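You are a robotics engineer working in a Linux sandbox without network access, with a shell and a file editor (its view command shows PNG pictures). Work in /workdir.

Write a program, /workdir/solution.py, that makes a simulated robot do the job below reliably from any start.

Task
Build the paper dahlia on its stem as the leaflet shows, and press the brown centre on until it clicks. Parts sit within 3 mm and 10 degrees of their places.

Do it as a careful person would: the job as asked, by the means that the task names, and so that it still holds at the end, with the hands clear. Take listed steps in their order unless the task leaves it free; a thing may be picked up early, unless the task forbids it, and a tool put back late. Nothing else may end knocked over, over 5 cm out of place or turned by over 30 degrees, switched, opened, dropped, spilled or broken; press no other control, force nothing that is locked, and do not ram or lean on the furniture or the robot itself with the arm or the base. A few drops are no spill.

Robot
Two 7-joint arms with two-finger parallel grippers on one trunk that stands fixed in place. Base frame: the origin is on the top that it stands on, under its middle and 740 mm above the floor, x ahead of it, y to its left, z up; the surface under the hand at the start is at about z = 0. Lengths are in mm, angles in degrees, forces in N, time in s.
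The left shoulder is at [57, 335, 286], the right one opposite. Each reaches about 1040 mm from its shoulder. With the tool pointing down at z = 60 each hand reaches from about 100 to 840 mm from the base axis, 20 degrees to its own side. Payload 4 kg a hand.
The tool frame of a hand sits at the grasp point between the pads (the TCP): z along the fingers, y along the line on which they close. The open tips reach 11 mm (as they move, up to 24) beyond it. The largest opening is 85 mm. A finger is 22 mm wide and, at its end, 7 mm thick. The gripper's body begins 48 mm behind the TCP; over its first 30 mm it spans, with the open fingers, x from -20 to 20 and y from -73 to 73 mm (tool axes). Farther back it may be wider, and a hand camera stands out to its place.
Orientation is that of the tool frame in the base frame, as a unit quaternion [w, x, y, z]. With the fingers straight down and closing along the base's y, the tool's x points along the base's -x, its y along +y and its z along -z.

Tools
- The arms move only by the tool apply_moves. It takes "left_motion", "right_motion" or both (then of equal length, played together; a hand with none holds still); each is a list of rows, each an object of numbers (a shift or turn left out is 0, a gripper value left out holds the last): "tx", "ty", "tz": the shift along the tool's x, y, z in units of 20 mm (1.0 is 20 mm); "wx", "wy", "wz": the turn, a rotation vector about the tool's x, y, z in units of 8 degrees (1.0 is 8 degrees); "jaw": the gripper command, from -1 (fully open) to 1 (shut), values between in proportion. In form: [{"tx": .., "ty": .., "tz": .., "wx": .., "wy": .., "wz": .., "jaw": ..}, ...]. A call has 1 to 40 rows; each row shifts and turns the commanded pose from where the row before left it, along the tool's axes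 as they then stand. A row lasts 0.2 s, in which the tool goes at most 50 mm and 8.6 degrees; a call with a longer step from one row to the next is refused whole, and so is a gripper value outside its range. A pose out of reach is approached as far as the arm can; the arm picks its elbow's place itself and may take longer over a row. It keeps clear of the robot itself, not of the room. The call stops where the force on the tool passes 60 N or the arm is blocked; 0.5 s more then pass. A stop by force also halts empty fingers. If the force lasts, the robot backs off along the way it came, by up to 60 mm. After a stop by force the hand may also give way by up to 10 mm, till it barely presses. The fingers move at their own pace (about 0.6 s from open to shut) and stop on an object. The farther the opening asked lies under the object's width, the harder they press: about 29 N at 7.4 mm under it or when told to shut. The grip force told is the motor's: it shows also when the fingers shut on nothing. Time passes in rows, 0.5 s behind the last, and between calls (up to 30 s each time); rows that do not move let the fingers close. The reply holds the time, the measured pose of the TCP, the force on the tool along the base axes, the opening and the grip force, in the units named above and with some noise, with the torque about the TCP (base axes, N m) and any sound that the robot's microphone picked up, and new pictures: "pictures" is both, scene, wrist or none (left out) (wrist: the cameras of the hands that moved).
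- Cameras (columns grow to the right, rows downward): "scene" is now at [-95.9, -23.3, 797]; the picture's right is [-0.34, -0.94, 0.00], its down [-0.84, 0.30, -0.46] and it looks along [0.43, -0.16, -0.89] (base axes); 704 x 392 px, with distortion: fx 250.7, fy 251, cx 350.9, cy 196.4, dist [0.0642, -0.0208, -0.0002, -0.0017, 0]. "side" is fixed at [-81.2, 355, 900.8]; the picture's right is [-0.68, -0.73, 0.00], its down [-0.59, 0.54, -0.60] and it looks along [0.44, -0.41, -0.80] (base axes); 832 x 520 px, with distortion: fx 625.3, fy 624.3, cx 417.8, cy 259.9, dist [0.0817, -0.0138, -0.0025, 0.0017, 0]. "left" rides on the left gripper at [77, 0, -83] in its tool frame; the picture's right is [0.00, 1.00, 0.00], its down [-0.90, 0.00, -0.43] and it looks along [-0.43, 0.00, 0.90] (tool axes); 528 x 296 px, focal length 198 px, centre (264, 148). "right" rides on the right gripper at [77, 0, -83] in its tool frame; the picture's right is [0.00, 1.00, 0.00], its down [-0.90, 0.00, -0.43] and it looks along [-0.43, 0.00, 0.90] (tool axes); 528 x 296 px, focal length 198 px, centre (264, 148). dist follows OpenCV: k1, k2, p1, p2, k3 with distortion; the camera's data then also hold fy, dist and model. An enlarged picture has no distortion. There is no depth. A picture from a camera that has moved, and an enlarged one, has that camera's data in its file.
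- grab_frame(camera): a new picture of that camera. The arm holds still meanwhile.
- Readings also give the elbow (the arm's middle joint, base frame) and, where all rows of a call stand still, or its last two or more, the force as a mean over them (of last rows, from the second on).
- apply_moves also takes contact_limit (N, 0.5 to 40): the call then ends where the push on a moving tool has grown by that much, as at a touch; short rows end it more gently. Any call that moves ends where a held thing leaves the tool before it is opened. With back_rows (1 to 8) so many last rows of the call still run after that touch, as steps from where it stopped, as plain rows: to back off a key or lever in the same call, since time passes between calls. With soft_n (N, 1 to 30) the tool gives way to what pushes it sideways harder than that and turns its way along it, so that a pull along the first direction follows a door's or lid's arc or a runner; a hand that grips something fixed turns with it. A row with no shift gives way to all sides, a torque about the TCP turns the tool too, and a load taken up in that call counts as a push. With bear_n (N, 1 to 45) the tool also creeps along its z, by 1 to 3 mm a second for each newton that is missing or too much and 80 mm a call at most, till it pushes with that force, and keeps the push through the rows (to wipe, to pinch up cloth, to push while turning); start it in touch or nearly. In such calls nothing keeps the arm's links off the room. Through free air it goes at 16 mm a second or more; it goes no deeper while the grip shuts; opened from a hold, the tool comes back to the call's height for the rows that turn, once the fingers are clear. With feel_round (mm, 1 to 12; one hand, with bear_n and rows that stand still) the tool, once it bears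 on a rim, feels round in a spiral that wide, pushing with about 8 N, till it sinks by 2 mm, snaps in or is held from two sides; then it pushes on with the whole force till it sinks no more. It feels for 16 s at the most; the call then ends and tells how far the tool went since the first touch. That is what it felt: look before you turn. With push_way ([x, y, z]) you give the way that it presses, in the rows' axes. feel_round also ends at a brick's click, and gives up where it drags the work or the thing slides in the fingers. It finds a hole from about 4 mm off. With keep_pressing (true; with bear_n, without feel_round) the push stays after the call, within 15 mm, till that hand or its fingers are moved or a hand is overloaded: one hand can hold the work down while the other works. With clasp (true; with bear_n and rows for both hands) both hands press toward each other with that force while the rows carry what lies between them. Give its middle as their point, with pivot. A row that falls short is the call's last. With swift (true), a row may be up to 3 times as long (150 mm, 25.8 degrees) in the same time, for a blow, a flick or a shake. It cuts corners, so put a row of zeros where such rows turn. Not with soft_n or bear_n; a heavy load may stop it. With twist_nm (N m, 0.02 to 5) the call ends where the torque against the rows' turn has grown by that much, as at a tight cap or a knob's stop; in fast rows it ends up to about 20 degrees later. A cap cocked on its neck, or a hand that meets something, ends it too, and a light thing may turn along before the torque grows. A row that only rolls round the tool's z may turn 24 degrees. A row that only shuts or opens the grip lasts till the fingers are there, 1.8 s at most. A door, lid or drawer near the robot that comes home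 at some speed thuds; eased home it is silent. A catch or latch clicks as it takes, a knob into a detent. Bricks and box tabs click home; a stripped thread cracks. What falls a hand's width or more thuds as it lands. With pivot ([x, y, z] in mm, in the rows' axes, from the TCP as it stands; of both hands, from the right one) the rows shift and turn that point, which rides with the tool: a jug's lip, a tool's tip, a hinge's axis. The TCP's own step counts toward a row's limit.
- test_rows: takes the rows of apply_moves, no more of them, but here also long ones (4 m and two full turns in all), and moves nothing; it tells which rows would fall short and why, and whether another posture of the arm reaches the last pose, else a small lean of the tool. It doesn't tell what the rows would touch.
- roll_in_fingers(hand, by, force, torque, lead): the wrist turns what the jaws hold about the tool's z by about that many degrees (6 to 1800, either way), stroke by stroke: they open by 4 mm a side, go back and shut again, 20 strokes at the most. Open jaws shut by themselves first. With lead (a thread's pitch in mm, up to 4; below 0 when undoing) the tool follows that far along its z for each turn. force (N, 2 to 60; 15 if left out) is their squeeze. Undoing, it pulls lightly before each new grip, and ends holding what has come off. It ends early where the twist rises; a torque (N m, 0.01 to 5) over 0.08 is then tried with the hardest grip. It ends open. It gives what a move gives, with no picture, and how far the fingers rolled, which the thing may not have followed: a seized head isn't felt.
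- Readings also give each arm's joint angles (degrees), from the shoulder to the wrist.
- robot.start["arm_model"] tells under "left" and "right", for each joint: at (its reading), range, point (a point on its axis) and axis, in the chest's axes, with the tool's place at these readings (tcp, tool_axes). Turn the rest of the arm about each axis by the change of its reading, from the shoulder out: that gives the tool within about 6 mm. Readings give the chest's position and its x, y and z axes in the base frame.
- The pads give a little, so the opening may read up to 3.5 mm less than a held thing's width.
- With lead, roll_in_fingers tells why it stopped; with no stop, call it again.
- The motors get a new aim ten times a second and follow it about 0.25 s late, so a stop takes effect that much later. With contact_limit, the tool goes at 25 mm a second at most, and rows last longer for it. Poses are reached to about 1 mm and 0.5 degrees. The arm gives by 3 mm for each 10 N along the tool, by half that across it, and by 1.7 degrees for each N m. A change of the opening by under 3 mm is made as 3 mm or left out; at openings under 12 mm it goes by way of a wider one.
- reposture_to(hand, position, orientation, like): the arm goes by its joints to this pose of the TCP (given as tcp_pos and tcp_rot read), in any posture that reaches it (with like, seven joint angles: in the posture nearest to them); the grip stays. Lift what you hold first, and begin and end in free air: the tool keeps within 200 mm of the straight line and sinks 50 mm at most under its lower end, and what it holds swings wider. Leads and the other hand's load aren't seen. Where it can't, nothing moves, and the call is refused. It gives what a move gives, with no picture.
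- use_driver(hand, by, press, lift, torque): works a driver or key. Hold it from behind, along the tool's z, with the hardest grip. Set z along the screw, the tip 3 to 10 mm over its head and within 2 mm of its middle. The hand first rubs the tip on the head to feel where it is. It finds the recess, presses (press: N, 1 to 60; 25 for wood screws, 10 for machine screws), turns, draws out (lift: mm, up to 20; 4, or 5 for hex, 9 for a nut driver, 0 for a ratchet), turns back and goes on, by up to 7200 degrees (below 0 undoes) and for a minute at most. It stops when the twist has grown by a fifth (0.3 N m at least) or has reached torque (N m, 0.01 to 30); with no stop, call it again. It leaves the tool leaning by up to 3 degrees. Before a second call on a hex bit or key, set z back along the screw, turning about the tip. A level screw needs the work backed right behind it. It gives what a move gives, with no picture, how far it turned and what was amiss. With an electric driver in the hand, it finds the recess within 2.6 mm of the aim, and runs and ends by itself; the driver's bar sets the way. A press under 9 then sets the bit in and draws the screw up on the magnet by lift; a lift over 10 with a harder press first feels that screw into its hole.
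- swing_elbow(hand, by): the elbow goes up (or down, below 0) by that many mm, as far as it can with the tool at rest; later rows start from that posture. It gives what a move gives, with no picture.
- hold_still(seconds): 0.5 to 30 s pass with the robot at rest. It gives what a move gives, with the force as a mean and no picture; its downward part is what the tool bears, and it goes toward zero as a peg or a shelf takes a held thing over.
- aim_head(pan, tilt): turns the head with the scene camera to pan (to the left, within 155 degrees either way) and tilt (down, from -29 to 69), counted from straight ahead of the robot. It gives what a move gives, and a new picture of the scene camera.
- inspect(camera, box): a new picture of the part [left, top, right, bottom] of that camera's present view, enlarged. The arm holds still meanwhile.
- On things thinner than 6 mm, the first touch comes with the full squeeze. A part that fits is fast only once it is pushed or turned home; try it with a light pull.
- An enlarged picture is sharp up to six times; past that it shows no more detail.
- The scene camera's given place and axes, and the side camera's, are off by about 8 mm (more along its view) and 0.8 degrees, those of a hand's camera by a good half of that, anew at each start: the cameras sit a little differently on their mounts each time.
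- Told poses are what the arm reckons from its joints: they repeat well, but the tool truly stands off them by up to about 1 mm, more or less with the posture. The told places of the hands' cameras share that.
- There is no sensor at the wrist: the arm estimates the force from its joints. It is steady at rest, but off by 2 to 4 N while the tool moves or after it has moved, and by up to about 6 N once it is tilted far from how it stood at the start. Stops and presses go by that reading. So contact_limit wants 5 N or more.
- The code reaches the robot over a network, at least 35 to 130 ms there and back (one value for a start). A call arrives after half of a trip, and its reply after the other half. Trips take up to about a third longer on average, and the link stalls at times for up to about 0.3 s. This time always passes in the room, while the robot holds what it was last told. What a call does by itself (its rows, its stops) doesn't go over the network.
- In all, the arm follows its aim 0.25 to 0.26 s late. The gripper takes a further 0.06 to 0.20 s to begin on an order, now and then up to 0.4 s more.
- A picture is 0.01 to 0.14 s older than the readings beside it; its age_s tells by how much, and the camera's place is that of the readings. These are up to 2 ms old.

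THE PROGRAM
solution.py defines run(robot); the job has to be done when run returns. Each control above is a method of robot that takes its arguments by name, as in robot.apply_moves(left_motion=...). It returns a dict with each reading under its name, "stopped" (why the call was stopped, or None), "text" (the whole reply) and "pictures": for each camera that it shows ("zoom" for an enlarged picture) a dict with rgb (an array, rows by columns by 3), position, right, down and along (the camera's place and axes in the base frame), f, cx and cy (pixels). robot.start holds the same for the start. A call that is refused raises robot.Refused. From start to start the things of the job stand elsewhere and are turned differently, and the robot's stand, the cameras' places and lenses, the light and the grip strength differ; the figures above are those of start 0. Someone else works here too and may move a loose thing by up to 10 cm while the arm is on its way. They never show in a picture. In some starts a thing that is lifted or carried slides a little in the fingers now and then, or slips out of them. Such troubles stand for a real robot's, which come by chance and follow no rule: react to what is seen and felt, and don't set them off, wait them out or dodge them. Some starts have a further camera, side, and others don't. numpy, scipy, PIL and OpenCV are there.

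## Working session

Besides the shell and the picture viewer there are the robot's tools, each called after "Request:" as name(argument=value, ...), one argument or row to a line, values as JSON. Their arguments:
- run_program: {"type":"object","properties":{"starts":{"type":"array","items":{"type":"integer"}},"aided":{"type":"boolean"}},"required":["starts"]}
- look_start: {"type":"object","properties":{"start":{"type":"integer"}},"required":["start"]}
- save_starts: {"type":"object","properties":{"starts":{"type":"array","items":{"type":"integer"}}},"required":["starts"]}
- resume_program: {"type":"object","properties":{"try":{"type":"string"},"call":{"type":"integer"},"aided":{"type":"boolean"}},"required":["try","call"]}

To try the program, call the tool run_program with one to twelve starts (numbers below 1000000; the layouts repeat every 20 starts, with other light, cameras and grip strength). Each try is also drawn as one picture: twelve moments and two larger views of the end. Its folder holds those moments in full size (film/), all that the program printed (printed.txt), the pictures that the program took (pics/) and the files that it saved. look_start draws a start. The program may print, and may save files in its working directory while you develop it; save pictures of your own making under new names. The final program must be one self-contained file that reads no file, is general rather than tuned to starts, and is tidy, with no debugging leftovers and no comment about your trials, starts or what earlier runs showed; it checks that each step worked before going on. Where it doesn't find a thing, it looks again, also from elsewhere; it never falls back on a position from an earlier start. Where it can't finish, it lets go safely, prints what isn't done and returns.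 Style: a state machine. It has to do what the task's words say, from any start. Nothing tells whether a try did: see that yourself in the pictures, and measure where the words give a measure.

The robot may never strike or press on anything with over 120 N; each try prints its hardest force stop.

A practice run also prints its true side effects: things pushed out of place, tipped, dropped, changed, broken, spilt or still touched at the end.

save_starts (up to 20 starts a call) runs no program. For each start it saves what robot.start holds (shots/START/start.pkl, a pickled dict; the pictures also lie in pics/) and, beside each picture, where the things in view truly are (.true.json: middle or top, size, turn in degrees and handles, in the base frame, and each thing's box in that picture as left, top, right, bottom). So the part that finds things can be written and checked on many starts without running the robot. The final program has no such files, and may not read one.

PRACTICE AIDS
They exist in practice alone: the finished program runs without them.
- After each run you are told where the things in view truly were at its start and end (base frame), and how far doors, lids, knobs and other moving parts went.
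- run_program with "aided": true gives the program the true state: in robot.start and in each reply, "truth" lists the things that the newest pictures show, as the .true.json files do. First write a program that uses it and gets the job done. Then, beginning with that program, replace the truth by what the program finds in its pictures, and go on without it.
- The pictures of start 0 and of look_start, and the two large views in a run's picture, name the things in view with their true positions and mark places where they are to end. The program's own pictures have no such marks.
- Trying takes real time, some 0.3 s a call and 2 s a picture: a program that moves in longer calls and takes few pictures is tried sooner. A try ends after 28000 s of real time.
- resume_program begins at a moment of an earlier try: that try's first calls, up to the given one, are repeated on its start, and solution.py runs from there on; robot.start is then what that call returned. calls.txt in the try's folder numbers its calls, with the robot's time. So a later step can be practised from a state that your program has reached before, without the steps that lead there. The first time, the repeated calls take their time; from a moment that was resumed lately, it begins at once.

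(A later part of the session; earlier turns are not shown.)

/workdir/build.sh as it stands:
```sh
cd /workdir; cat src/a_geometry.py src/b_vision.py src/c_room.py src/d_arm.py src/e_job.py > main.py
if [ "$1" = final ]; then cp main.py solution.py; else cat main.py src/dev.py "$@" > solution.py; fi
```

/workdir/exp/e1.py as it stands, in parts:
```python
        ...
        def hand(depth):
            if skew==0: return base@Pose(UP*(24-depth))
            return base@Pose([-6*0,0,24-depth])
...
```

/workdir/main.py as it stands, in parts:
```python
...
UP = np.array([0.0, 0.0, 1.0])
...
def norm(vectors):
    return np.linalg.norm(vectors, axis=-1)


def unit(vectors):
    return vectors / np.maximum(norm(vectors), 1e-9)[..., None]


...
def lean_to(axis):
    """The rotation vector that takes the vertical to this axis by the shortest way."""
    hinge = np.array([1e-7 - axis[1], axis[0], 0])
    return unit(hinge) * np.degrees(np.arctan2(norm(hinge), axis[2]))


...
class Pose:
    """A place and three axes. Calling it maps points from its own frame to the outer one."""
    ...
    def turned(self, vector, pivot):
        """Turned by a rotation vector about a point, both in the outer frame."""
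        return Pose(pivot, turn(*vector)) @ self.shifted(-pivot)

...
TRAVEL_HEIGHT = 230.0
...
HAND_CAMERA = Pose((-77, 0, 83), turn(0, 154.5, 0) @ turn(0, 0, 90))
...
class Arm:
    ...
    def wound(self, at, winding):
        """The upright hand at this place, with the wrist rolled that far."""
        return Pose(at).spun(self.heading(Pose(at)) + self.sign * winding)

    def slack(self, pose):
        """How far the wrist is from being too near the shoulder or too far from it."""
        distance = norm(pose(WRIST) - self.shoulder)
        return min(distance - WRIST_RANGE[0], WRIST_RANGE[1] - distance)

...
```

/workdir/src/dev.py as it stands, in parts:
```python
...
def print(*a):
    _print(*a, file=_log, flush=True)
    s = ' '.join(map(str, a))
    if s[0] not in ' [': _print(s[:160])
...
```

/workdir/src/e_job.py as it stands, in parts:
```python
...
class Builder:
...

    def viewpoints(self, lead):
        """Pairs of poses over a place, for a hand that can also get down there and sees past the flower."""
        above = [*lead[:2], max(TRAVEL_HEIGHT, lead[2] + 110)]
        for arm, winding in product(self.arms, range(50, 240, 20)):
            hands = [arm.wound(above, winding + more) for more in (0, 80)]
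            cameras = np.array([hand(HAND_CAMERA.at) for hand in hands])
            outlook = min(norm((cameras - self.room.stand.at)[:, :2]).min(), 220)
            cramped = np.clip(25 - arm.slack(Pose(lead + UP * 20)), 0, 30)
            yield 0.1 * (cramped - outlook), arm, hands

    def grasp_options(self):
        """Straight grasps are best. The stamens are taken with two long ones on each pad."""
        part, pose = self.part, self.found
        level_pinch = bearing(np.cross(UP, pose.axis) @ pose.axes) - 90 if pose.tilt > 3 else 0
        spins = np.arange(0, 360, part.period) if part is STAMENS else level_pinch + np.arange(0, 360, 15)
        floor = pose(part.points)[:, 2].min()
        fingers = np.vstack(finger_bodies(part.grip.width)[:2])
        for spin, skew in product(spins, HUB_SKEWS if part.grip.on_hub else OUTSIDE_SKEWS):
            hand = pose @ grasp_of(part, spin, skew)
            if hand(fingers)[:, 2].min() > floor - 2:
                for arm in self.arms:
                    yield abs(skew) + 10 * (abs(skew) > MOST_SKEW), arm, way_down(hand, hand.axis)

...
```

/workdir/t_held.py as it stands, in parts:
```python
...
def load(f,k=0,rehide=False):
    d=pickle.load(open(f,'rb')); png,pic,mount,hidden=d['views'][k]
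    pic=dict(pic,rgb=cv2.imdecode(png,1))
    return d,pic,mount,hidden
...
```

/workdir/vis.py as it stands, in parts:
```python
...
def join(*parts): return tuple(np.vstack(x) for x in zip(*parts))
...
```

```bash
cd /workdir && head -c 6000 runs/019_start80/log.txt | cut -c1-220; echo ...; grep -n "stamen" runs/019_start80/log.txt | head -30 | cut -c1-200; ls runs/019_start80 | head -80; ls shots
```

```text
[survey] calyx #0 t=0 left
   mat at[354.8 -21.8   9. ] lean[0. 0.] yaw -88.9 [372.7 153.7] stand [309.6 -22.3   9. ] leaflet at[535.  -38.3   0. ] lean[0. 0.] yaw 3.5 213.0
[calibrate] calyx #4 t=6.7 left
   mount [0.61, 3.73, 1.18, 0.87, -0.1, 0.14] stand [314.34, -24.03, 9.0] from [315.6 -24.3   9. ] share 0.84
   mount [-5.89, -1.68, 7.49, 0.34, -0.06, 0.56] stand [316.66, -25.54, 9.0] from [322.3 -22.    9. ] share 0.87
[find] calyx #53 t=61.6 right
[examine] calyx #56 t=67.7 right
   choose left at[ 239.6 -198.7  230. ] lean[0. 0.] yaw 78.9 wind 150 slack 106  0.0s
   d001 1.00 at[ 234.4 -196.1    8.7] lean[-0.2 -0. ] yaw 115.0   TRUE c[235.0, -197.0, 14.0] yaw 175.0 tilt 0 z[9.0, 19.0]
[grasp] calyx #63 t=76.8 left
   choose left at[ 234.4 -196.    36.7] lean[-0.2 -0. ] yaw 85.0 wind 157 slack 162 skew 0 0.0s
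   d002 0.99 at[ 234.5 -196.     8.9] lean[-0.  -0.8] yaw 114.9   TRUE c[235.0, -197.0, 14.0] yaw 175.0 tilt 0 z[9.0, 19.0]
   feel [  0.6  -0.5 -37. ] left 0.8 [ 234.2 -195.9   45.7]
   feel [ 0.1 -0.  -8. ] left -0.6 [ 234.7 -195.9   36.6]
[lift] calyx #80 t=97.1 left
   d003 0.96 at[ 233.3 -194.6  201.7] lean[-0.6 -0.5] yaw 114.8 | rel at[  0.1   1.1 -28.3] lean[0.2 0.7] yaw 29.7 w 20.0  TRUE c[234.0, -196.0, 207.0] yaw 175.0 tilt 0 z[202.0, 213.0]
[align] calyx #84 t=101.3 left
     #86 t=103.6 apply_moves stopped= heard=thud [245.4, -171.0, 229.9] [-0.9, -1.1, 0.8] w 23.9 []
DROP calyx at [ -70.1 -146.2  220.9] from stem
calyx, align: the left arm was stopped: dropped
[recover] calyx #88 t=105.7 left
[find] calyx #90 t=108.4 left
[examine] calyx #93 t=113.4 left
   choose left at[ 249.6 -175.2  230. ] lean[0. 0.] yaw 100.7 wind 170 slack 123  0.0s
   d004 0.99 at[ 243.9 -171.2    8.4] lean[-0.3 -0.2] yaw 171.3   TRUE c[244.0, -172.0, 14.0] yaw 171.0 tilt 0 z[9.0, 19.0]
[grasp] calyx #101 t=124.5 left
   choose left at[ 243.8 -171.1   36.4] lean[-0.3 -0.2] yaw 51.3 wind 121 slack 183 skew 0 0.0s
   d005 0.99 at[ 244.  -170.9    8.6] lean[ 0.  -0.1] yaw 171.3   TRUE c[244.0, -172.0, 14.0] yaw 171.0 tilt 0 z[9.0, 19.0]
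   feel [ -0.5  -0.1 -37.2] left -0.7 [ 244.1 -171.    43.9]
   feel [ 0.  0. -8.] left 0.4 [ 244.  -170.8   37. ]
[lift] calyx #122 t=149.9 left
   d006 0.94 at[ 243.2 -169.3  200.9] lean[-0.6  0.7] yaw 166.5 | rel at[  0.8   1.1 -29. ] lean[-0.1  0.9] yaw 115.1 w 18.8  TRUE c[243.0, -171.0, 207.0] yaw 166.0 tilt 1 z[201.0, 213.0]
[align] calyx #126 t=154.2 left
   d007 0.91 at[314.5 -24.3 174.1] lean[-0.1 -0.3] yaw 151.2 | rel at[  0.5   1.  -28.9] lean[-0.2  0.7] yaw 115.1 w 18.8  TRUE c[315.0, -25.0, 180.0] yaw 151.0 tilt 0 z[175.0, 185.0]
[thread] calyx #131 t=159.5 left
   feel [ -0.   -0.  -76.1] left -1.7 [314.6 -24.6 125.2]
[seat] calyx #132 t=168.3 left
   d008 0.82 at[315.  -23.4  96.5] lean[ 0.  -0.4] yaw 151.1 | rel at[  0.6   0.9 -29. ] lean[-0.2  0.5] yaw 115.0 w 18.8  TRUE c[315.0, -25.0, 102.0] yaw 151.0 tilt 0 z[97.0, 107.0]
   feel [-0. -0. -3.] left -0.3 [314.6 -24.7 122.2]
[verify] calyx #137 t=173.6 left
   d009 0.90 at[314.6 -23.3  93.1] lean[-0.2 -0.6] yaw -89.2   TRUE c[315.0, -25.0, 99.0] yaw 151.0 tilt 0 z[94.0, 104.0]
[find] largest petal ring #143 t=179.0 left
[examine] largest petal ring #146 t=184.2 left
   choose right at[417.6 159.2 230. ] lean[0. 0.] yaw -116.1 wind 170 slack 62  0.0s
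   d010 0.97 at[416.9 154.4   9.1] lean[-0.3 -0.2] yaw 12.8   TRUE c[415.0, 152.0, 16.0] yaw -90.0 tilt 0 z[9.0, 22.0]
[grasp] largest petal ring #153 t=194.7 right
   choose left at[416.8 154.5  37. ] lean[-0.3 -0.2] yaw 117.8 wind 144 slack 153 skew 0 0.0s
   d011 0.99 at[413.8 156.1   9.2] lean[-0.3 -0.2] yaw 13.1   TRUE c[415.0, 152.0, 16.0] yaw -90.0 tilt 0 z[9.0, 22.0]
   feel [  0.1  -0.3 -36.9] left 0.6 [413.7 156.1  45.8]
   feel [ 0. -0. -8.] left -0.2 [413.5 157.   37.7]
[lift] largest petal ring #173 t=224.1 left
   d012 0.98 at[412.3 155.6 200.9] lean[-0.4 -0.1] yaw 15.7 | rel at[ -0.2   0.6 -28.7] lean[-0.3 -0. ] yaw -102.7 w 18.8  TRUE c[414.0, 151.0, 208.0] yaw -87.0 tilt 0 z[201.0, 215.0]
[align] largest petal ring #177 t=228.3 left
     #179 t=230.7 apply_moves stopped= heard=thud [384.6, 105.2, 229.5] [0.4, -0.5, -0.1] w 23.7 []
DROP largest petal ring at [ 69.1 130.  220.5] from stem
largest petal ring, align: the left arm was stopped: dropped
[recover] largest petal ring #181 t=232.7 left
[find] largest petal ring #183 t=235.7 left
[examine] largest petal ring #186 t=239.5 left
   choose right at[389.3 104.4 230. ] lean[0. 0.] yaw -157.1 wind 210 slack 118  0.0s
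   d013 0.99 at[386.7 102.1   9.1] lean[-0.3 -0.3] yaw 5.5   TRUE c[384.0, 100.0, 16.0] yaw -97.0 tilt 0 z[9.0, 22.0]
[grasp] largest petal ring #193 t=249.4 right
   choose right at[386.6 102.2  37.1] lean[-0.3 -0.3] yaw -99.5 wind 153 slack 173 skew 0 0.0s
   d014 0.34 at[390.8  99.9  10.7] lean[ 0.5 -0.1] yaw 6.6   TRUE c[393.0, 168.0, 16.0] yaw -97.0 tilt 0 z[9.0, 22.0]
largest petal ring, grasp: it has moved
[recover] largest petal ring #198 t=256.1 right
[find] largest petal ring #199 t=258.9 right
[examine] largest petal ring #202 t=265.2 right
   choose right at[394.3 176.4 230. ] lean[0. 0.] yaw -93.4 wind 150 slack 61  0.0s
   d015 0.96 at[395.7 170.4   8.5] lean[-0.5 -0.4] yaw 5.5   TRUE c[393.0, 168.0, 16.0] yaw -97.0 tilt 0 z[9.0, 22.0]
[grasp] largest petal ring #210 t=276.7 right
   choose left at[395.5 170.6  36.4] lean[-0.5 -0.4] yaw 140.5 wind 166 slack 126 skew 0 0.0s
   d016 0.98 at[392.2 172.3   9. ] lean[-0.2 -0.1] yaw 5.8   TRUE c[393.0, 168.0, 16.0] yaw -97.0 tilt 0 z[9.0, 22.0]
   feel [  0.2  -0.2 -36.9] left 1.5 [391.2 172.8  46.4]
     #223 t=298.0 apply_moves stopped=stopped in row 4 (left hand): touch heard=None [392.8, 172.0, 37.9] [-0.7, -0.3, 2.1] w 23.7 []
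   feel [ 0. -0. -8.] left 0.7 [392.8 172.   37.9]
[lift] largest petal ring #225 t=300.0 left
   d017 0.96 at[391.3 172.6 200.6] lean[-0.4 -0.4] yaw 5.3 | rel at[  1.2   0.7 -29.2] lean[-0.3  0.5] yaw -135.2 w 19.2  TRUE c[393.0, 169.0, 208.0] yaw -98.0 tilt 0 z[200.0, 215.0]
[ali
...
212:[find] stamen ring #534 t=690.0 left
213:[examine] stamen ring #537 t=695.4 left
216:[examine] stamen ring #538 t=695.4 left
218:[examine] stamen ring #545 t=703.5 right
221:[examine] stamen ring #553 t=715.1 left
223:[examine] stamen ring #559 t=724.6 left
225:[examine] stamen ring #563 t=732.0 right
227:[examine] stamen ring #566 t=735.3 right
229:[examine] stamen ring #569 t=739.9 right
231:[examine] stamen ring #572 t=744.0 right
232:stamen ring, examine: it is nowhere in sight
233:[recover] stamen ring #572 t=744.0 right
234:[find] stamen ring #572 t=744.0 right
235:[examine] stamen ring #575 t=749.0 right
238:[examine] stamen ring #576 t=749.0 left
241:[examine] stamen ring #583 t=759.8 left
244:[examine] stamen ring #590 t=770.4 left
246:[examine] stamen ring #596 t=779.2 left
248:[examine] stamen ring #600 t=788.0 right
250:[examine] stamen ring #603 t=792.0 right
252:[examine] stamen ring #606 t=797.3 right
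254:[examine] stamen ring #609 t=801.5 right
255:stamen ring, examine: it is nowhere in sight
256:[recover] stamen ring #609 t=801.5 right
257:[find] stamen ring #609 t=801.5 right
258:[examine] stamen ring #612 t=806.5 right
261:[examine] stamen ring #613 t=806.5 left
263:[examine] stamen ring #620 t=816.3 right
266:[examine] stamen ring #628 t=827.9 left
268:[examine] stamen ring #634 t=836.7 left
calls.txt
d001_examine_calyx.jpg
d001_examine_calyx.pkl
d002_grasp_calyx.jpg
d002_grasp_calyx.pkl
d003_lift_calyx.jpg
d003_lift_calyx.pkl
d004_examine_calyx.jpg
d004_examine_calyx.pkl
d005_grasp_calyx.jpg
d005_grasp_calyx.pkl
d006_lift_calyx.jpg
d006_lift_calyx.pkl
d007_align_calyx.jpg
d007_align_calyx.pkl
d008_seat_calyx.jpg
d008_seat_calyx.pkl
d009_verify_calyx.jpg
d009_verify_calyx.pkl
d010_examine_largest.jpg
d010_examine_largest.pkl
d011_grasp_largest.jpg
d011_grasp_largest.pkl
d012_lift_largest.jpg
d012_lift_largest.pkl
d013_examine_largest.jpg
d013_examine_largest.pkl
d014_grasp_largest.jpg
d014_grasp_largest.pkl
d015_examine_largest.jpg
d015_examine_largest.pkl
d016_grasp_largest.jpg
d016_grasp_largest.pkl
d017_lift_largest.jpg
d017_lift_largest.pkl
d018_align_largest.jpg
d018_align_largest.pkl
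d019_align_largest.jpg
d019_align_largest.pkl
d020_align_largest.jpg
d020_align_largest.pkl
d021_seat_largest.jpg
d021_seat_largest.pkl
d022_verify_largest.jpg
d022_verify_largest.pkl
d023_examine_large.jpg
d023_examine_large.pkl
d024_grasp_large.jpg
d024_grasp_large.pkl
d025_examine_large.jpg
d025_examine_large.pkl
d026_grasp_large.jpg
d026_grasp_large.pkl
d027_lift_large.jpg
d027_lift_large.pkl
d028_examine_large.jpg
d028_examine_large.pkl
d029_grasp_large.jpg
d029_grasp_large.pkl
d030_lift_large.jpg
d030_lift_large.pkl
d031_align_large.jpg
d031_align_large.pkl
d032_align_large.jpg
d032_align_large.pkl
d033_seat_large.jpg
d033_seat_large.pkl
d034_verify_large.jpg
d034_verify_large.pkl
d035_verify_largest.jpg
d035_verify_largest.pkl
d036_verify_largest.jpg
d036_verify_largest.pkl
d037_examine_medium.jpg
d037_examine_medium.pkl
d038_grasp_medium.jpg
d038_grasp_medium.pkl
d039_lift_medium.jpg
d039_lift_medium.pkl
d040_examine_medium.jpg
0
1
10
11
12
13
14
15
16
17
18
19
2
3
4
5
6
7
8
9
```

View /workdir/start0/pics/000_scene.png

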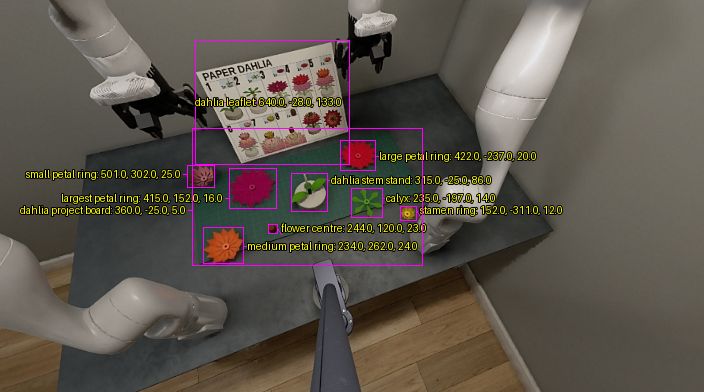

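```bash
cd /workdir && ls runs | head -60 | tr '\n' ' '; echo; sed -n 212,222p runs/019_start80/log.txt | cut -c1-260; ls exp; for f in runs/*_start0; do echo $f; grep -i -n "short\|stamen" $f/printed.txt | head -8 | cut -c1-250; done
```

```text
002_start1 003_start0 004_start0 005_start6 006_start6 007_start6 008_start6 009_start6 010_start11 010_start7 011_start26 011_start31 011_start37 011_start38 012_start26 012_start31 012_start37 012_start38 013_start26 014_start26 015_start31 016_start31 017_start31 017_start37 017_start38 017_start43 017_start44 017_start45 017_start48 017_start59 018_start31 018_start51 018_start59 018_start61 018_start62 018_start69 018_start70 018_start72 018_start73 018_start74 018_start75 018_start76 019_start80 019_start81 019_start82 019_start83 019_start85 019_start86 019_start87 019_start90 
[find] stamen ring #534 t=690.0 left
[examine] stamen ring #537 t=695.4 left
     test_rows: left hand would fall short: row 6, 7, 8, 9, 10, 11, 12 (row 6: the arm would meet the other arm; short by 55.0 mm and 5.0 degrees; no clear posture reaches the last pose from here; it does with the tool turned by [-13.0, 8.0, 0.0]
   choose: none
[examine] stamen ring #538 t=695.4 left
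   choose right at[315.5 -24.8 274. ] lean[0. 0.] yaw -99.8 wind 150 slack 223  0.0s
[examine] stamen ring #545 t=703.5 right
     test_rows: left hand would fall short: row 4, 5, 6, 7, 8, 9, 10 (row 4: the arm would meet the other arm; short by 61.0 mm and 6.0 degrees; no clear posture reaches the last pose from here; it does with the tool turned by [-13.0, 8.0, 0.0] d
   choose: none
[examine] stamen ring #553 t=715.1 left
   choose: none
common.py
drop.py
e1.py
e2.py
m.py
p.py
runs/003_start0
runs/004_start0
1:{'calyx': {'name': 'calyx', 'centre': [235.0, -197.0, 14.0], 'size': [112.0, 98.0, 10.0], 'yaw': 175.0, 'tilt': 0, 'foot_top_z': [9.0, 19.0]}, 'largest petal ring': {'name': 'largest petal ring', 'centre': [415.0, 152.0, 16.0], 'size': [156.0, 158.
44:stamen_ring_top (296, 528, 3) {'position': array([ 153. , -310.8,  232.4]), 'right': array([ 0.003 ,  1.    , -0.0039]), 'down': array([ 1.    , -0.0031, -0.0036]), 'along': array([-0.0036, -0.0039, -1.    ]), 'f': 1088.1, 'cx': 258.5, 'cy': 148.0
45:stamen_ring_tophub (296, 528, 3) {'position': array([ 152.5, -310.7,  231.9]), 'right': array([ 0.0038,  1.    , -0.004 ]), 'down': array([ 1.    , -0.0038, -0.002 ]), 'along': array([-0.002, -0.004, -1.   ]), 'f': 1469.0, 'cx': 260.3, 'cy': 148.0
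```

```bash
cd /workdir && python3 - <<'E'
import json,glob
for s in range(20):
    f=sorted(glob.glob(f'shots/{s}/pics/*scene*.true.json'))[0]
    d=json.load(open(f))
    th=d if isinstance(d,list) else d.get('things',d)
    print(s,' '.join('%s(%d,%d,t%s)'%(t['name'].split()[0][:7],t['centre'][0],t['centre'][1],t.get('tilt')) for t in th if 'board' not in t['name'] and 'leaflet' not in t['name']))
E
```

```text
0 calyx(235,-197,t0) largest(415,152,t0) large(422,-237,t0) medium(234,262,t0) small(501,302,t0) stamen(152,-311,t0) flower(244,120,t0) dahlia(315,-25,t0)
1 calyx(242,-314,t0) largest(415,102,t0) large(443,-265,t0) medium(319,256,t0) small(200,78,t22) stamen(234,-426,t0) flower(491,215,t0) dahlia(315,-75,t0)
2 calyx(197,-232,t0) largest(365,202,t0) large(372,-187,t0) medium(200,331,t0) small(220,175,t0) stamen(200,-340,t0) flower(447,329,t0) dahlia(265,25,t0)
3 calyx(199,-260,t10) largest(415,102,t0) large(404,-277,t0) medium(214,255,t0) small(270,75,t0) stamen(230,-429,t0) flower(501,234,t0) dahlia(315,-75,t0)
4 calyx(245,-298,t0) largest(415,52,t0) large(430,-286,t0) medium(250,230,t0) small(226,3,t0) stamen(196,-458,t23) flower(506,223,t0) dahlia(315,-125,t0)
5 calyx(243,-180,t0) largest(446,140,t0) large(448,-240,t0) medium(241,368,t13) small(288,218,t0) stamen(262,-366,t0) flower(452,252,t0) dahlia(315,-25,t0)
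6 calyx(265,-187,t0) largest(415,152,t0) large(455,-208,t0) medium(246,319,t0) small(233,115,t0) stamen(240,-317,t0) flower(477,304,t0) dahlia(315,-25,t0)
7 calyx(275,-206,t0) largest(415,152,t0) large(422,-237,t0) medium(241,344,t0) small(229,179,t0) stamen(225,-371,t0) flower(449,274,t0) dahlia(315,-25,t0)
8 calyx(208,-204,t14) largest(415,152,t0) large(444,-192,t0) medium(310,362,t15) small(270,125,t0) stamen(291,-344,t0) flower(383,273,t0) dahlia(315,-25,t0)
9 calyx(252,-164,t0) largest(412,144,t0) large(422,-237,t0) medium(251,282,t0) small(241,144,t0) stamen(196,-306,t22) flower(477,298,t0) dahlia(315,-25,t0)
10 calyx(192,-276,t0) largest(365,52,t0) large(372,-337,t0) medium(251,230,t0) small(220,25,t0) stamen(252,-436,t0) flower(356,242,t0) dahlia(265,-125,t0)
11 calyx(246,-233,t0) largest(427,112,t0) large(452,-247,t0) medium(235,305,t21) small(203,88,t26) stamen(229,-368,t0) flower(373,248,t0) dahlia(315,-75,t0)
12 calyx(254,-299,t0) largest(415,52,t0) large(433,-321,t0) medium(243,204,t0) small(211,16,t0) stamen(215,-434,t0) flower(464,241,t0) dahlia(315,-125,t0)
13 calyx(259,-186,t0) largest(415,152,t0) large(422,-237,t0) medium(202,289,t21) small(280,124,t0) stamen(224,-304,t0) flower(508,283,t0) dahlia(315,-25,t0)
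14 calyx(250,-138,t0) largest(415,202,t0) large(422,-187,t0) medium(231,337,t0) small(230,174,t0) stamen(262,-282,t0) flower(454,323,t0) dahlia(315,25,t0)
15 calyx(208,-195,t14) largest(415,152,t0) large(436,-244,t0) medium(224,261,t0) small(270,125,t0) stamen(238,-383,t0) flower(372,332,t0) dahlia(315,-25,t0)
16 calyx(225,15,t0) largest(415,52,t0) large(422,-337,t0) medium(294,262,t15) small(425,233,t0) stamen(282,-478,t0) flower(264,107,t0) dahlia(315,-125,t0)
17 calyx(205,-184,t14) largest(415,152,t0) large(422,-237,t0) medium(259,338,t0) small(226,161,t0) stamen(202,-318,t39) flower(457,299,t0) dahlia(315,-25,t0)
18 calyx(191,-152,t0) largest(365,202,t0) large(390,-156,t0) medium(232,393,t0) small(204,197,t0) stamen(165,-283,t0) flower(137,83,t90) dahlia(265,25,t0)
19 calyx(375,-364,t0) largest(415,152,t0) large(447,-208,t0) medium(204,247,t25) small(270,125,t0) stamen(195,-333,t20) flower(496,300,t0) dahlia(315,-25,t0)
```

```bash
cd /workdir && cp -r src src_v4 && python3 - <<'E'
p='src/e_job.py'
s=open(p).read()
old=s[s.index("    def viewpoints(self, lead):"):s.index("    def grasp_options(self):")]
new='''    def viewpoints(self, lead):
        """Pairs of poses over a place, best for a hand that can also get down there and sees past
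        the flower. Where there is no room for an upright hand, it leans away from the nearer base.
        """
        base = min((arm.shoulder for arm in self.arms), key=lambda shoulder: norm(shoulder - lead))
        outward = unit((lead - base) * [1, 1, 0])
        for arm, winding, slope in product(self.arms, range(50, 240, 20), (0, 0.35)):
            axis = UP + slope * outward
            above = lead + max(TRAVEL_HEIGHT - lead[2], 110) * axis
            hands = [arm.wound(above, winding + more).turned(lean_to(axis), above)
                     for more in (0, 80)]
            cameras = np.array([hand(HAND_CAMERA.at) for hand in hands])
            outlook = min(norm((cameras - self.room.stand.at)[:, :2]).min(), 220)
            cramped = np.clip(25 - arm.slack(Pose(lead + UP * 20)), 0, 30)
            yield 0.1 * (cramped - outlook) + 30 * slope, arm, hands

'''
s=s.replace(old,new)
open(p,'w').write(s)
E
sh build.sh && python3 -c "import solution" && rm -f log.txt
```

```text
(no output)
```

Request:
run_program(
  starts=[100,98,102,109],
  aided=true,
)

```text
start 100: the program ran to its end; ended at 658 s after 490 calls; force stops 0; side effects: none; picture: runs/020_start100/film.png
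truly, at the start (base frame, mm): calyx middle [235.0, -197.0, 14.0], turned 175.0 degrees; largest petal ring middle [415.0, 152.0, 16.0], turned -90.0 degrees; large petal ring middle [422.0, -237.0, 20.0], turned -90.0 degrees; medium petal ring middle [234.0, 262.0, 24.0], turned -35.0 degrees; small petal ring middle [501.0, 302.0, 25.0], turned 64.0 degrees; stamen ring middle [152.0, -311.0, 12.0], turned 20.0 degrees; flower centre middle [244.0, 120.0, 23.0], turned -56.0 degrees; dahlia stem stand middle [315.0, -25.0, 86.0], turned -90.0 degrees; dahlia leaflet middle [640.0, -28.0, 133.0], turned -88.0 degrees; dahlia project board middle [360.0, -25.0, 5.0], turned -90.0 degrees
truly, at the end (base frame, mm): calyx middle [315.0, -25.0, 99.0], turned 150.0 degrees; largest petal ring middle [312.0, -24.0, 110.0], turned 167.0 degrees; large petal ring middle [316.0, -27.0, 125.0], turned -39.0 degrees; medium petal ring middle [315.0, -25.0, 139.0], turned -29.0 degrees; small petal ring middle [315.0, -25.0, 150.0], turned -27.0 degrees; stamen ring middle [315.0, -25.0, 156.0], turned -123.0 degrees; flower centre middle [315.0, -25.0, 168.0], turned -20.0 degrees
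large petal ring, grasp: it has moved
small petal ring, align: the left arm was stopped: stopped in row 4 (left hand): the held thing left the tool; the commanded pose is now the measured one
The dahlia is built and its centre has clicked on.

start 98: the program ran to its end; ended at 701 s after 535 calls; force stops 0; side effects: none; picture: runs/020_start98/film.png
truly, at the start (base frame, mm): calyx middle [191.0, -152.0, 14.0], turned 28.0 degrees; largest petal ring middle [365.0, 202.0, 16.0], turned -90.0 degrees; large petal ring middle [390.0, -156.0, 20.0], turned 108.0 degrees; medium petal ring middle [232.0, 393.0, 24.0], turned 71.0 degrees; small petal ring middle [204.0, 197.0, 25.0], turned -170.0 degrees; stamen ring middle [165.0, -283.0, 21.0], turned 33.0 degrees; flower centre middle [137.0, 83.0, 12.0], turned 72.0 degrees; dahlia leaflet middle [594.0, 50.0, 133.0], turned -91.0 degrees; dahlia stem stand middle [265.0, 25.0, 86.0], turned -90.0 degrees; dahlia project board middle [310.0, 25.0, 5.0], turned -90.0 degrees
truly, at the end (base frame, mm): calyx middle [264.0, 25.0, 99.0], turned -31.0 degrees; largest petal ring middle [262.0, 25.0, 110.0], turned 165.0 degrees; large petal ring middle [262.0, 25.0, 125.0], turned 165.0 degrees; medium petal ring middle [265.0, 25.0, 139.0], turned -90.0 degrees; small petal ring middle [265.0, 25.0, 150.0], turned -150.0 degrees; stamen ring middle [265.0, 25.0, 156.0], turned -90.0 degrees; flower centre middle [265.0, 25.0, 168.0], turned -47.0 degrees
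The dahlia is built and its centre has clicked on.

start 102: the program ran to its end; ended at 589 s after 451 calls; force stops 0; side effects: none; picture: runs/020_start102/film.png
truly, at the start (base frame, mm): calyx middle [197.0, -232.0, 14.0], turned 94.0 degrees; largest petal ring middle [365.0, 202.0, 16.0], turned -90.0 degrees; large petal ring middle [372.0, -187.0, 20.0], turned -90.0 degrees; medium petal ring middle [200.0, 331.0, 24.0], turned 16.0 degrees; small petal ring middle [220.0, 175.0, 25.0], turned -90.0 degrees; stamen ring middle [200.0, -340.0, 21.0], turned -95.0 degrees; flower centre middle [447.0, 329.0, 23.0], turned -56.0 degrees; dahlia leaflet middle [584.0, 60.0, 133.0], turned -90.0 degrees; dahlia stem stand middle [265.0, 25.0, 86.0], turned -90.0 degrees; dahlia project board middle [310.0, 25.0, 5.0], turned -90.0 degrees
truly, at the end (base frame, mm): calyx middle [264.0, 25.0, 99.0], turned 29.0 degrees; largest petal ring middle [261.0, 26.0, 110.0], turned 167.0 degrees; large petal ring middle [267.0, 26.0, 125.0], turned 13.0 degrees; medium petal ring middle [264.0, 25.0, 139.0], turned 30.0 degrees; small petal ring middle [265.0, 25.0, 150.0], turned -30.0 degrees; stamen ring middle [264.0, 25.0, 156.0], turned -126.0 degrees; flower centre middle [265.0, 25.0, 168.0], turned 180.0 degrees
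The dahlia is built and its centre has clicked on.

start 109: the program ran to its end; ended at 514 s after 406 calls; force stops 0; side effects: none; picture: runs/020_start109/film.png
truly, at the start (base frame, mm): calyx middle [252.0, -164.0, 14.0], turned -13.0 degrees; largest petal ring middle [412.0, 144.0, 16.0], turned 92.0 degrees; large petal ring middle [422.0, -237.0, 20.0], turned -90.0 degrees; medium petal ring middle [251.0, 282.0, 24.0], turned 167.0 degrees; small petal ring middle [241.0, 144.0, 25.0], turned 95.0 degrees; stamen ring middle [196.0, -306.0, 15.0], turned 158.0 degrees; flower centre middle [477.0, 298.0, 23.0], turned -164.0 degrees; dahlia leaflet middle [630.0, -24.0, 133.0], turned -91.0 degrees; dahlia stem stand middle [315.0, -25.0, 86.0], turned -90.0 degrees; dahlia project board middle [360.0, -25.0, 5.0], turned -90.0 degrees
truly, at the end (base frame, mm): calyx middle [315.0, -25.0, 99.0], turned -29.0 degrees; largest petal ring middle [317.0, -25.0, 110.0], turned 13.0 degrees; large petal ring middle [317.0, -24.0, 125.0], turned 13.0 degrees; medium petal ring middle [315.0, -25.0, 139.0], turned -149.0 degrees; small petal ring middle [315.0, -25.0, 150.0], turned 150.0 degrees; stamen ring middle [263.0, -275.0, 21.0], turned -16.0 degrees; flower centre middle [477.0, 298.0, 23.0], turned -164.0 degrees; dahlia stem stand middle [315.0, -25.0, 86.0], turned -90.0 degrees; dahlia project board middle [360.0, -25.0, 5.0], turned -90.0 degrees
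stamen ring, find: the left arm fell short
stamen ring, recover: the left arm fell short
stamen ring, recover: the left arm fell short
stamen ring, recover: the left arm fell short
stamen ring, recover: the left arm fell short
stamen ring, recover: the left arm fell short
stamen ring, recover: the left arm fell short
stamen ring, recover: the left arm fell short
stamen ring, recover: the left arm fell short
stamen ring, recover: the left arm fell short
stamen ring, recover: the left arm fell short
stamen ring, recover: the left arm fell short
stamen ring, recover: the left arm fell short
stamen ring, recover: the left arm fell short
stamen ring, recover: the left arm fell short
stamen ring, recover: the left arm fell short
While withdrawing: the left arm fell short
While withdrawing: the left arm fell short
Not done: stamen ring, brown centre
```

```bash
cd /workdir && n=$(grep -n "find\] stamen" runs/020_start109/log.txt | head -1 | cut -d: -f1); sed -n "$n,+50p" runs/020_start109/log.txt | cut -c1-330; echo; n=$(grep -n "find\] stamen" runs/020_start100/log.txt | head -1 | cut -d: -f1); sed -n "$n,+40p" runs/020_start100/log.txt | cut -c1-230
```

```text
[find] stamen ring #335 t=423.2 right
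[examine] stamen ring #338 t=428.6 right
   choose right at[ 195. -316.  230.] lean[0. 0.] yaw 157.8 wind 210 slack 37  0.0s
   d049 0.88 at[ 199.3 -304.8    3.8] lean[ -0.9 -21.4] yaw -56.5   TRUE c[196.0, -306.0, 15.0] yaw 158.0 tilt 22 z[-7.0, 38.0]
[grasp] stamen ring #345 t=436.0 right
     test_rows: left hand would fall short: row 6, 7, 8, 9, 10 (row 6: the arm would meet the other arm; short by 15.0 mm and 3.0 degrees; no clear posture reaches the last pose from here; it does with the tool turned by [-11.0, 9.0, -4.0] degree
     test_rows: left hand would fall short: row 7, 8, 9, 10 (row 7: the arm would meet the other arm; short by 142.0 mm and 0.0 degrees; another posture of the arm reaches the last pose)
   choose left at[ 190.1 -303.1   38.3] lean[-5.2 -5.9] yaw -165.4 wind 275 slack 103 skew 16 0.1s
   d050 0.93 at[ 201.1 -305.4    4. ] lean[ -0.9 -21.6] yaw -56.5   TRUE c[196.0, -306.0, 15.0] yaw 158.0 tilt 22 z[-7.0, 38.0]
   feel [  3.5  -3.3 -36.8] left -1.7 [ 191.5 -303.4   44.8]
   feel [ 0.9 -0.7 -7.9] left 0.4 [ 191.1 -303.7   38.7]
[lift] stamen ring #379 t=480.0 left
   d051 0.90 at[ 199.2 -306.   194.4] lean[ -0.3 -20.2] yaw -56.7 | rel at[ -4.3   0.2 -36.5] lean[-1.  14.9] yaw 107.9 w 45.6  TRUE c[194.0, -306.0, 207.0] yaw 158.0 tilt 20 z[185.0, 229.0]
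[set_down] stamen ring #383 t=484.8 left
   choose left at[ 256.9 -276.    45.5] lean[  5.1 -14. ] yaw 20.0 wind 99 slack 71  0.3s
   feel [ -0.3   0.3 -45.2] left 0.2 [ 257.3 -276.1   44.7]
[find] stamen ring #388 t=500.4 left
     #389 t=501.3 apply_moves stopped= heard=None [246.6, -279.5, 146.2] [0.3, 1.1, -1.6] w 52.7 ['left hand out of reach, approached as far as the arm can: row 2 (row 2: the arm would meet the other arm; short by 13.0 mm and 0.0 degrees)']
stamen ring, find: the left arm fell short
[recover] stamen ring #389 t=501.3 left
     #390 t=502.1 apply_moves stopped= heard=None [246.5, -279.7, 145.4] [0.2, 1.0, -1.6] w 52.7 ['left hand out of reach, approached as far as the arm can: row 1 (row 1: the arm would meet the other arm; short by 9.0 mm and 0.0 degrees)']
stamen ring, recover: the left arm fell short
[recover] stamen ring #390 t=502.1 left
     #391 t=502.8 apply_moves stopped= heard=None [246.5, -279.7, 145.4] [0.2, 1.1, -1.5] w 52.7 ['left hand out of reach, approached as far as the arm can: row 1 (row 1: the arm would meet the other arm; short by 9.0 mm and 0.0 degrees)']
stamen ring, recover: the left arm fell short
[recover] stamen ring #391 t=502.8 left
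     #392 t=503.6 apply_moves stopped= heard=None [246.5, -279.7, 145.5] [0.1, 1.1, -1.5] w 52.7 ['left hand out of reach, approached as far as the arm can: row 1 (row 1: the arm would meet the other arm; short by 9.0 mm and 0.0 degrees)']
stamen ring, recover: the left arm fell short
[recover] stamen ring #392 t=503.6 left
     #393 t=504.4 apply_moves stopped= heard=None [246.5, -279.7, 145.4] [0.2, 1.1, -1.6] w 52.7 ['left hand out of reach, approached as far as the arm can: row 1 (row 1: the arm would meet the other arm; short by 9.0 mm and 0.0 degrees)']
stamen ring, recover: the left arm fell short
[recover] stamen ring #393 t=504.4 left
     #394 t=505.1 apply_moves stopped= heard=None [246.5, -279.7, 145.5] [0.2, 1.1, -1.5] w 52.7 ['left hand out of reach, approached as far as the arm can: row 1 (row 1: the arm would meet the other arm; short by 9.0 mm and 0.0 degrees)']
stamen ring, recover: the left arm fell short
[recover] stamen ring #394 t=505.1 left
     #395 t=505.9 apply_moves stopped= heard=None [246.5, -279.7, 145.5] [0.2, 1.0, -1.5] w 52.7 ['left hand out of reach, approached as far as the arm can: row 1 (row 1: the arm would meet the other arm; short by 9.0 mm and 0.0 degrees)']
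stamen ring, recover: the left arm fell short
[recover] stamen ring #395 t=505.9 left
     #396 t=506.6 apply_moves stopped= heard=None [246.5, -279.7, 145.5] [0.2, 1.1, -1.6] w 52.7 ['left hand out of reach, approached as far as the arm can: row 1 (row 1: the arm would meet the other arm; short by 9.0 mm and 0.0 degrees)']
stamen ring, recover: the left arm fell short
[recover] stamen ring #396 t=506.6 left
     #397 t=507.4 apply_moves stopped= heard=None [246.5, -279.7, 145.4] [0.2, 1.1, -1.6] w 52.7 ['left hand out of reach, approached as far as the arm can: row 1 (row 1: the arm would meet the other arm; short by 9.0 mm and 0.0 degrees)']
stamen ring, recover: the left arm fell short
[recover] stamen ring #397 t=507.4 left
     #398 t=508.1 apply_moves stopped= heard=None [246.5, -279.7, 145.5] [0.2, 1.0, -1.5] w 52.7 ['left hand out of reach, approached as far as the arm can: row 1 (row 1: the arm would meet the other arm; short by 9.0 mm and 0.0 degrees)']
stamen ring, recover: the left arm fell short
[recover] stamen ring #398 t=508.1 left
     #399 t=508.9 apply_moves stopped= heard=None [246.5, -279.7, 145.5] [0.2, 1.0, -1.6] w 52.7 ['left hand out of reach, approached as far as the arm can: row 1 (row 1: the arm would meet the other arm; short by 9.0 mm and 0.0 degrees)']
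stamen ring, recover: the left arm fell short
[recover] stamen ring #399 t=508.9 left
     #400 t=509.7 apply_moves stopped= heard=None [246.5, -279.7, 145.5] [0.2, 1.1, -1.5] w 52.7 ['left hand out of reach, approached as far as the arm can: row 1 (row 1: the arm would meet the other arm; short by 9.0 mm and 0.0 degrees)']

[find] stamen ring #353 t=482.6 left
[examine] stamen ring #356 t=488.2 left
   choose left at[ 226.7 -296.   230. ] lean[-4.3 18.8] yaw 75.1 wind 141 slack 18  0.0s
   d052 0.87 at[ 151.7 -313.1   -0.6] lean[-0.1  0.5] yaw -123.6   TRUE c[152.0, -311.0, 12.0] yaw 20.0 tilt 0 z[0.0, 24.0]
[grasp] stamen ring #363 t=498.2 left
     test_rows: left hand would fall short: row 4, 5, 6, 7, 8 (row 4: the arm would meet the other arm; short by 4.0 mm and 6.0 degrees; no clear posture reaches the last pose from here; it does with the tool turned by [-14.0, 6.0
     test_rows: left hand would fall short: row 3, 4, 5, 6, 7 (row 3: the arm would meet the other arm; short by 6.0 mm and 8.0 degrees; no clear posture reaches the last pose from here; it does with the tool turned by [-14.0, 4.0
     test_rows: left hand would fall short: row 5, 6, 7, 8, 9 (row 5: the arm would meet the other arm; short by 5.0 mm and 10.0 degrees; no clear posture reaches the last pose from here; it does with the tool turned by [-15.0, -3
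     test_rows: left hand would fall short: row 7 (row 7: the arm would meet the robot's body; short by 25.0 mm and 0.0 degrees; another posture of the arm reaches the last pose)
   choose left at[ 155.  -312.    35.1] lean[-4.3 11.8] yaw -159.6 wind 276 slack 77 skew 12 0.0s
   d053 0.91 at[ 151.9 -312.6    0.4] lean[-0.3 -0.3] yaw -123.5   TRUE c[152.0, -311.0, 12.0] yaw 20.0 tilt 0 z[0.0, 24.0]
   feel [ -7.7  -2.8 -35.8] left 0.5 [ 155.8 -310.5   44.5]
   feel [-1.5 -0.6 -7.8] left -0.1 [ 154.9 -312.3   36.3]
[lift] stamen ring #395 t=535.6 left
   d054 0.89 at[ 152.1 -311.4  195.5] lean[6.1 2.2] yaw -122.2 | rel at[ -3.8  -2.  -33.7] lean[-7.1 11.7] yaw 37.8 w 45.6  TRUE c[153.0, -312.0, 207.0] yaw 22.0 tilt 7 z[193.0, 222.0]
[align] stamen ring #399 t=540.0 left
   d055 0.91 at[313.5 -30.4 179.2] lean[ 2.8 -2.3] yaw 88.7 | rel at[ -6.9  -2.8 -27.4] lean[-7.1  8. ] yaw 36.6 w 45.1  TRUE c[313.0, -31.0, 191.0] yaw -127.0 tilt 4 z[177.0, 205.0]
   d056 0.94 at[315.  -26.  174.2] lean[-0.3 -0.1] yaw 90.1 | rel at[ -7.4  -2.9 -27.3] lean[-7.6  8.1] yaw 36.6 w 45.1  TRUE c[315.0, -25.0, 186.0] yaw -126.0 tilt 1 z[174.0, 198.0]
[thread] stamen ring #412 t=555.3 left
   feel [ -0.   -0.  -26.2] left 0.9 [317.1 -23.7 177.1]
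[seat] stamen ring #413 t=559.4 left
   d057 0.89 at[314.3 -26.4 149. ] lean[0.3 0.1] yaw 90.1 | rel at[ -7.8  -3.  -27.4] lean[-7.   7.8] yaw 36.6 w 45.1  TRUE c[314.0, -25.0, 161.0] yaw -126.0 tilt 1 z[148.0, 173.0]
   feel [-0.  -0.  -5.5] left 0.6 [316.9 -23.7 172.4]
[verify] stamen ring #418 t=565.7 left
   d058 0.91 at[314.9 -26.1 142.3] lean[-0.3 -0.3] yaw -86.3   TRUE c[315.0, -25.0, 156.0] yaw -122.0 tilt 0 z[144.0, 168.0]
   d059 0.92 at[315.3 -26.2 132.8] lean[-1.  0.] yaw -87.3   TRUE c[315.0, -25.0, 150.0] yaw -27.0 tilt 0 z[134.0, 166.0]
   d060 0.92 at[315.3 -26.2 132.7] lean[-1.   0.1] yaw -87.3   TRUE c[315.0, -25.0, 150.0] yaw -27.0 tilt 0 z[134.0, 166.0]
   d061 0.96 at[314.4 -26.8 123.8] lean[-0.6  0.3] yaw -89.1   TRUE c[315.0, -25.0, 139.0] yaw -29.0 tilt 0 z[124.0, 153.0]
   d062 0.96 at[314.4 -26.8 123.8] lean[-0.6  0.3] yaw -89.1   TRUE c[315.0, -25.0, 139.0] yaw -29.0 tilt 0 z[124.0, 153.0]
   d063 0.95 at[314.5 -26.3 113.1] lean[-0.7 -0.1] yaw -90.9   TRUE c[316.0, -27.0, 125.0] yaw -39.0 tilt 0 z[114.0, 136.0]
   d064 0.95 at[314.5 -26.3 113.1] lean[-0.7 -0.1] yaw -39.4   TRUE c[316.0, -27.0, 125.0] yaw -39.0 tilt 0 z[114.0, 136.0]
   d065 0.95 at[314.5 -26.  102.6] lean[-0.5  0.1] yaw -89.7   TRUE c[312.0, -24.0, 110.0] yaw 167.0 tilt 0 z[104.0, 117.0]
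   d066 0.95 at[314.5 -26.  102.6] lean[-0.5  0.1] yaw -38.3   TRUE c[312.0, -24.0, 110.0] yaw 167.0 tilt 0 z[104.0, 117.0]
[find] brown centre #424 t=571.2 left
[examine] brown centre #427 t=577.2 left
   choose right at[248.2 121.3 230. ] lean[0. 0.] yaw -102.7 wind 170 slack 168  0.0s
   d067 1.00 at[245.1 120.    7. ] lean[0.2 0.1] yaw 2.4   TRUE c[244.0, 120.0, 23.0] yaw -56.0 tilt 0 z[9.0, 36.0]
[grasp] brown centre #434 t=587.1 right
   choose right at[245.1 119.8  44.8] lean[0.2 0.1] yaw -87.6 wind 155 slack 228 skew 0 0.1s
   d068 0.99 at[245.3 120.    8.4] lean[ 0.4 -0.1] yaw 2.7   TRUE c[244.0, 120.0, 23.0] yaw -56.0 tilt 0 z[9.0, 36.0]
   feel [  0.1   0.6 -37. ] left 0.4 [245.1 119.7  54.6]
```

View /workdir/runs/020_start109/film.png

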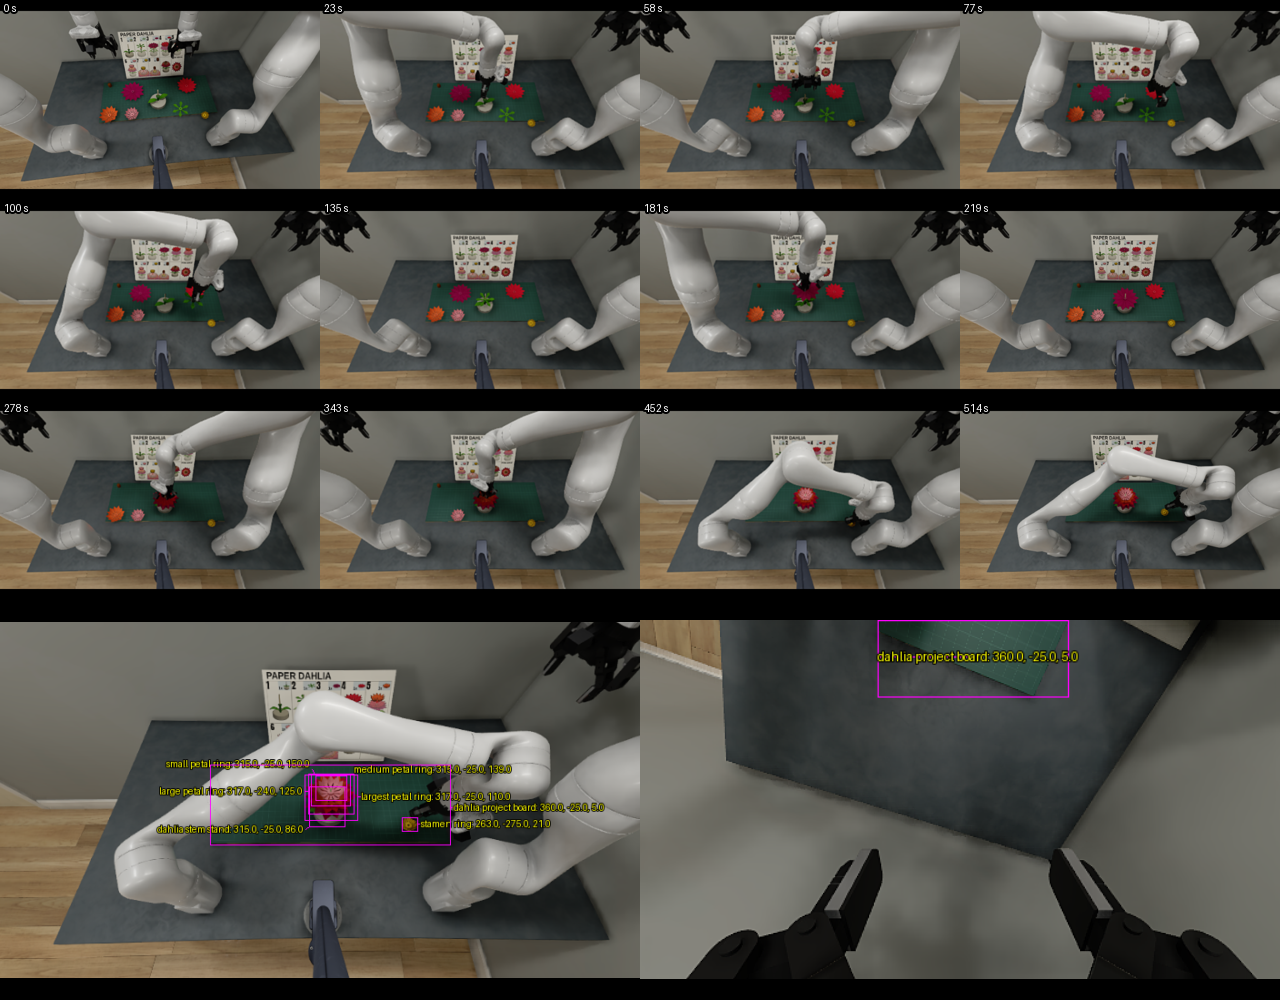

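```bash
cd /workdir && grep -h -B4 -A1 "fell short" runs/019_start86/log.txt runs/019_start87/log.txt | cut -c1-330 | head -40; grep -h "test_rows" runs/01[789]*/log.txt runs/020*/log.txt | sed 's/.*(row [0-9]*: //; s/short by.*//' | sort | uniq -c; grep -m3 -o "right_elbow[^]]*]" runs/020_start109/calls.txt; head -c 1200 runs/020_start109/calls.txt
```

```text
   feel [ 23.4  12.7 -25.4] left 0.5 [276.3 -86.5  67.9]
   feel [ 5.1  2.7 -5.5] left 1.5 [280.5 -84.   62.5]
[lift] calyx #119 t=146.0 left
     #120 t=147.8 apply_moves stopped= heard=None [271.4, -112.6, 85.1] [-1.1, 0.3, -0.2] w 18.4 ['left hand out of reach, approached as far as the arm can: row 6 (row 6: the arm would meet the other arm; short by 11.0 mm and 0.0 degrees)']
calyx, lift: the left arm fell short
[recover] calyx #120 t=147.8 left
--
   feel [ 25.7  12.2 -23.7] left 0.7 [282.8 -95.4  73.4]
   feel [ 5.5  2.7 -5.2] left 0.1 [289.1 -92.2  67.9]
[lift] calyx #113 t=141.2 left
     #114 t=142.8 apply_moves stopped= heard=None [284.9, -113.2, 90.6] [-1.3, 0.3, -2.1] w 19.6 ['left hand out of reach, approached as far as the arm can: row 5 (row 5: the arm would meet the other arm; short by 11.0 mm and 0.0 degrees)']
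calyx, lift: the left arm fell short
[recover] calyx #114 t=142.8 left
      3 joint 1 at its end (1 is at the shoulder); 
     48 the arm would meet the other arm; 
      1 the arm would meet the robot's body; 
1 2.4 s apply_moves
2 4.7 s apply_moves
3 5.8 s aim_head
4 5.9 s inspect
5 9.2 s apply_moves
6 10.2 s hold_still
7 10.3 s inspect
8 11.5 s apply_moves
9 12.6 s hold_still
10 12.7 s inspect
11 14.4 s apply_moves
12 15.5 s hold_still
13 15.5 s inspect
14 17.3 s apply_moves
15 18.4 s hold_still
16 18.4 s inspect
17 19.6 s apply_moves
18 20.6 s hold_still
19 20.7 s inspect
20 22.6 s apply_moves
21 23.6 s hold_still
22 23.7 s inspect
23 25.4 s apply_moves
24 26.5 s hold_still
25 26.6 s inspect
26 28.5 s apply_moves
27 29.6 s hold_still
28 29.6 s inspect
29 34.3 s apply_moves
30 37.8 s apply_moves
31 38.9 s hold_still
32 38.9 s inspect
33 40.3 s apply_moves
34 41.3 s hold_still
35 41.4 s inspect
36 43.7 s apply_moves
37 44.8 s hold_still
38 44.8 s inspect
39 46.6 s apply_moves
40 47.6 s hold_still
41 47.7 s inspect
42 49.0 s apply_moves
43 50.0 s hold_still
44 50.1 s inspect
45 51.9 s apply_moves
46 52.9 s hold_still
47 53.0 s inspect
48 54.7 s apply_moves
49 55.8 s hold_still
50 55.8 s inspect
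51 57.8 s apply_moves
52 58.8 s hold_still
53 58.9 s inspect
54 64.3 s apply_moves
55 65.4 s aim_head
56 65.5 s inspect
57 65.6 s test_rows
58 70.1 s apply_moves
59 71.2 s hold_still
60 71.2 s ins
```

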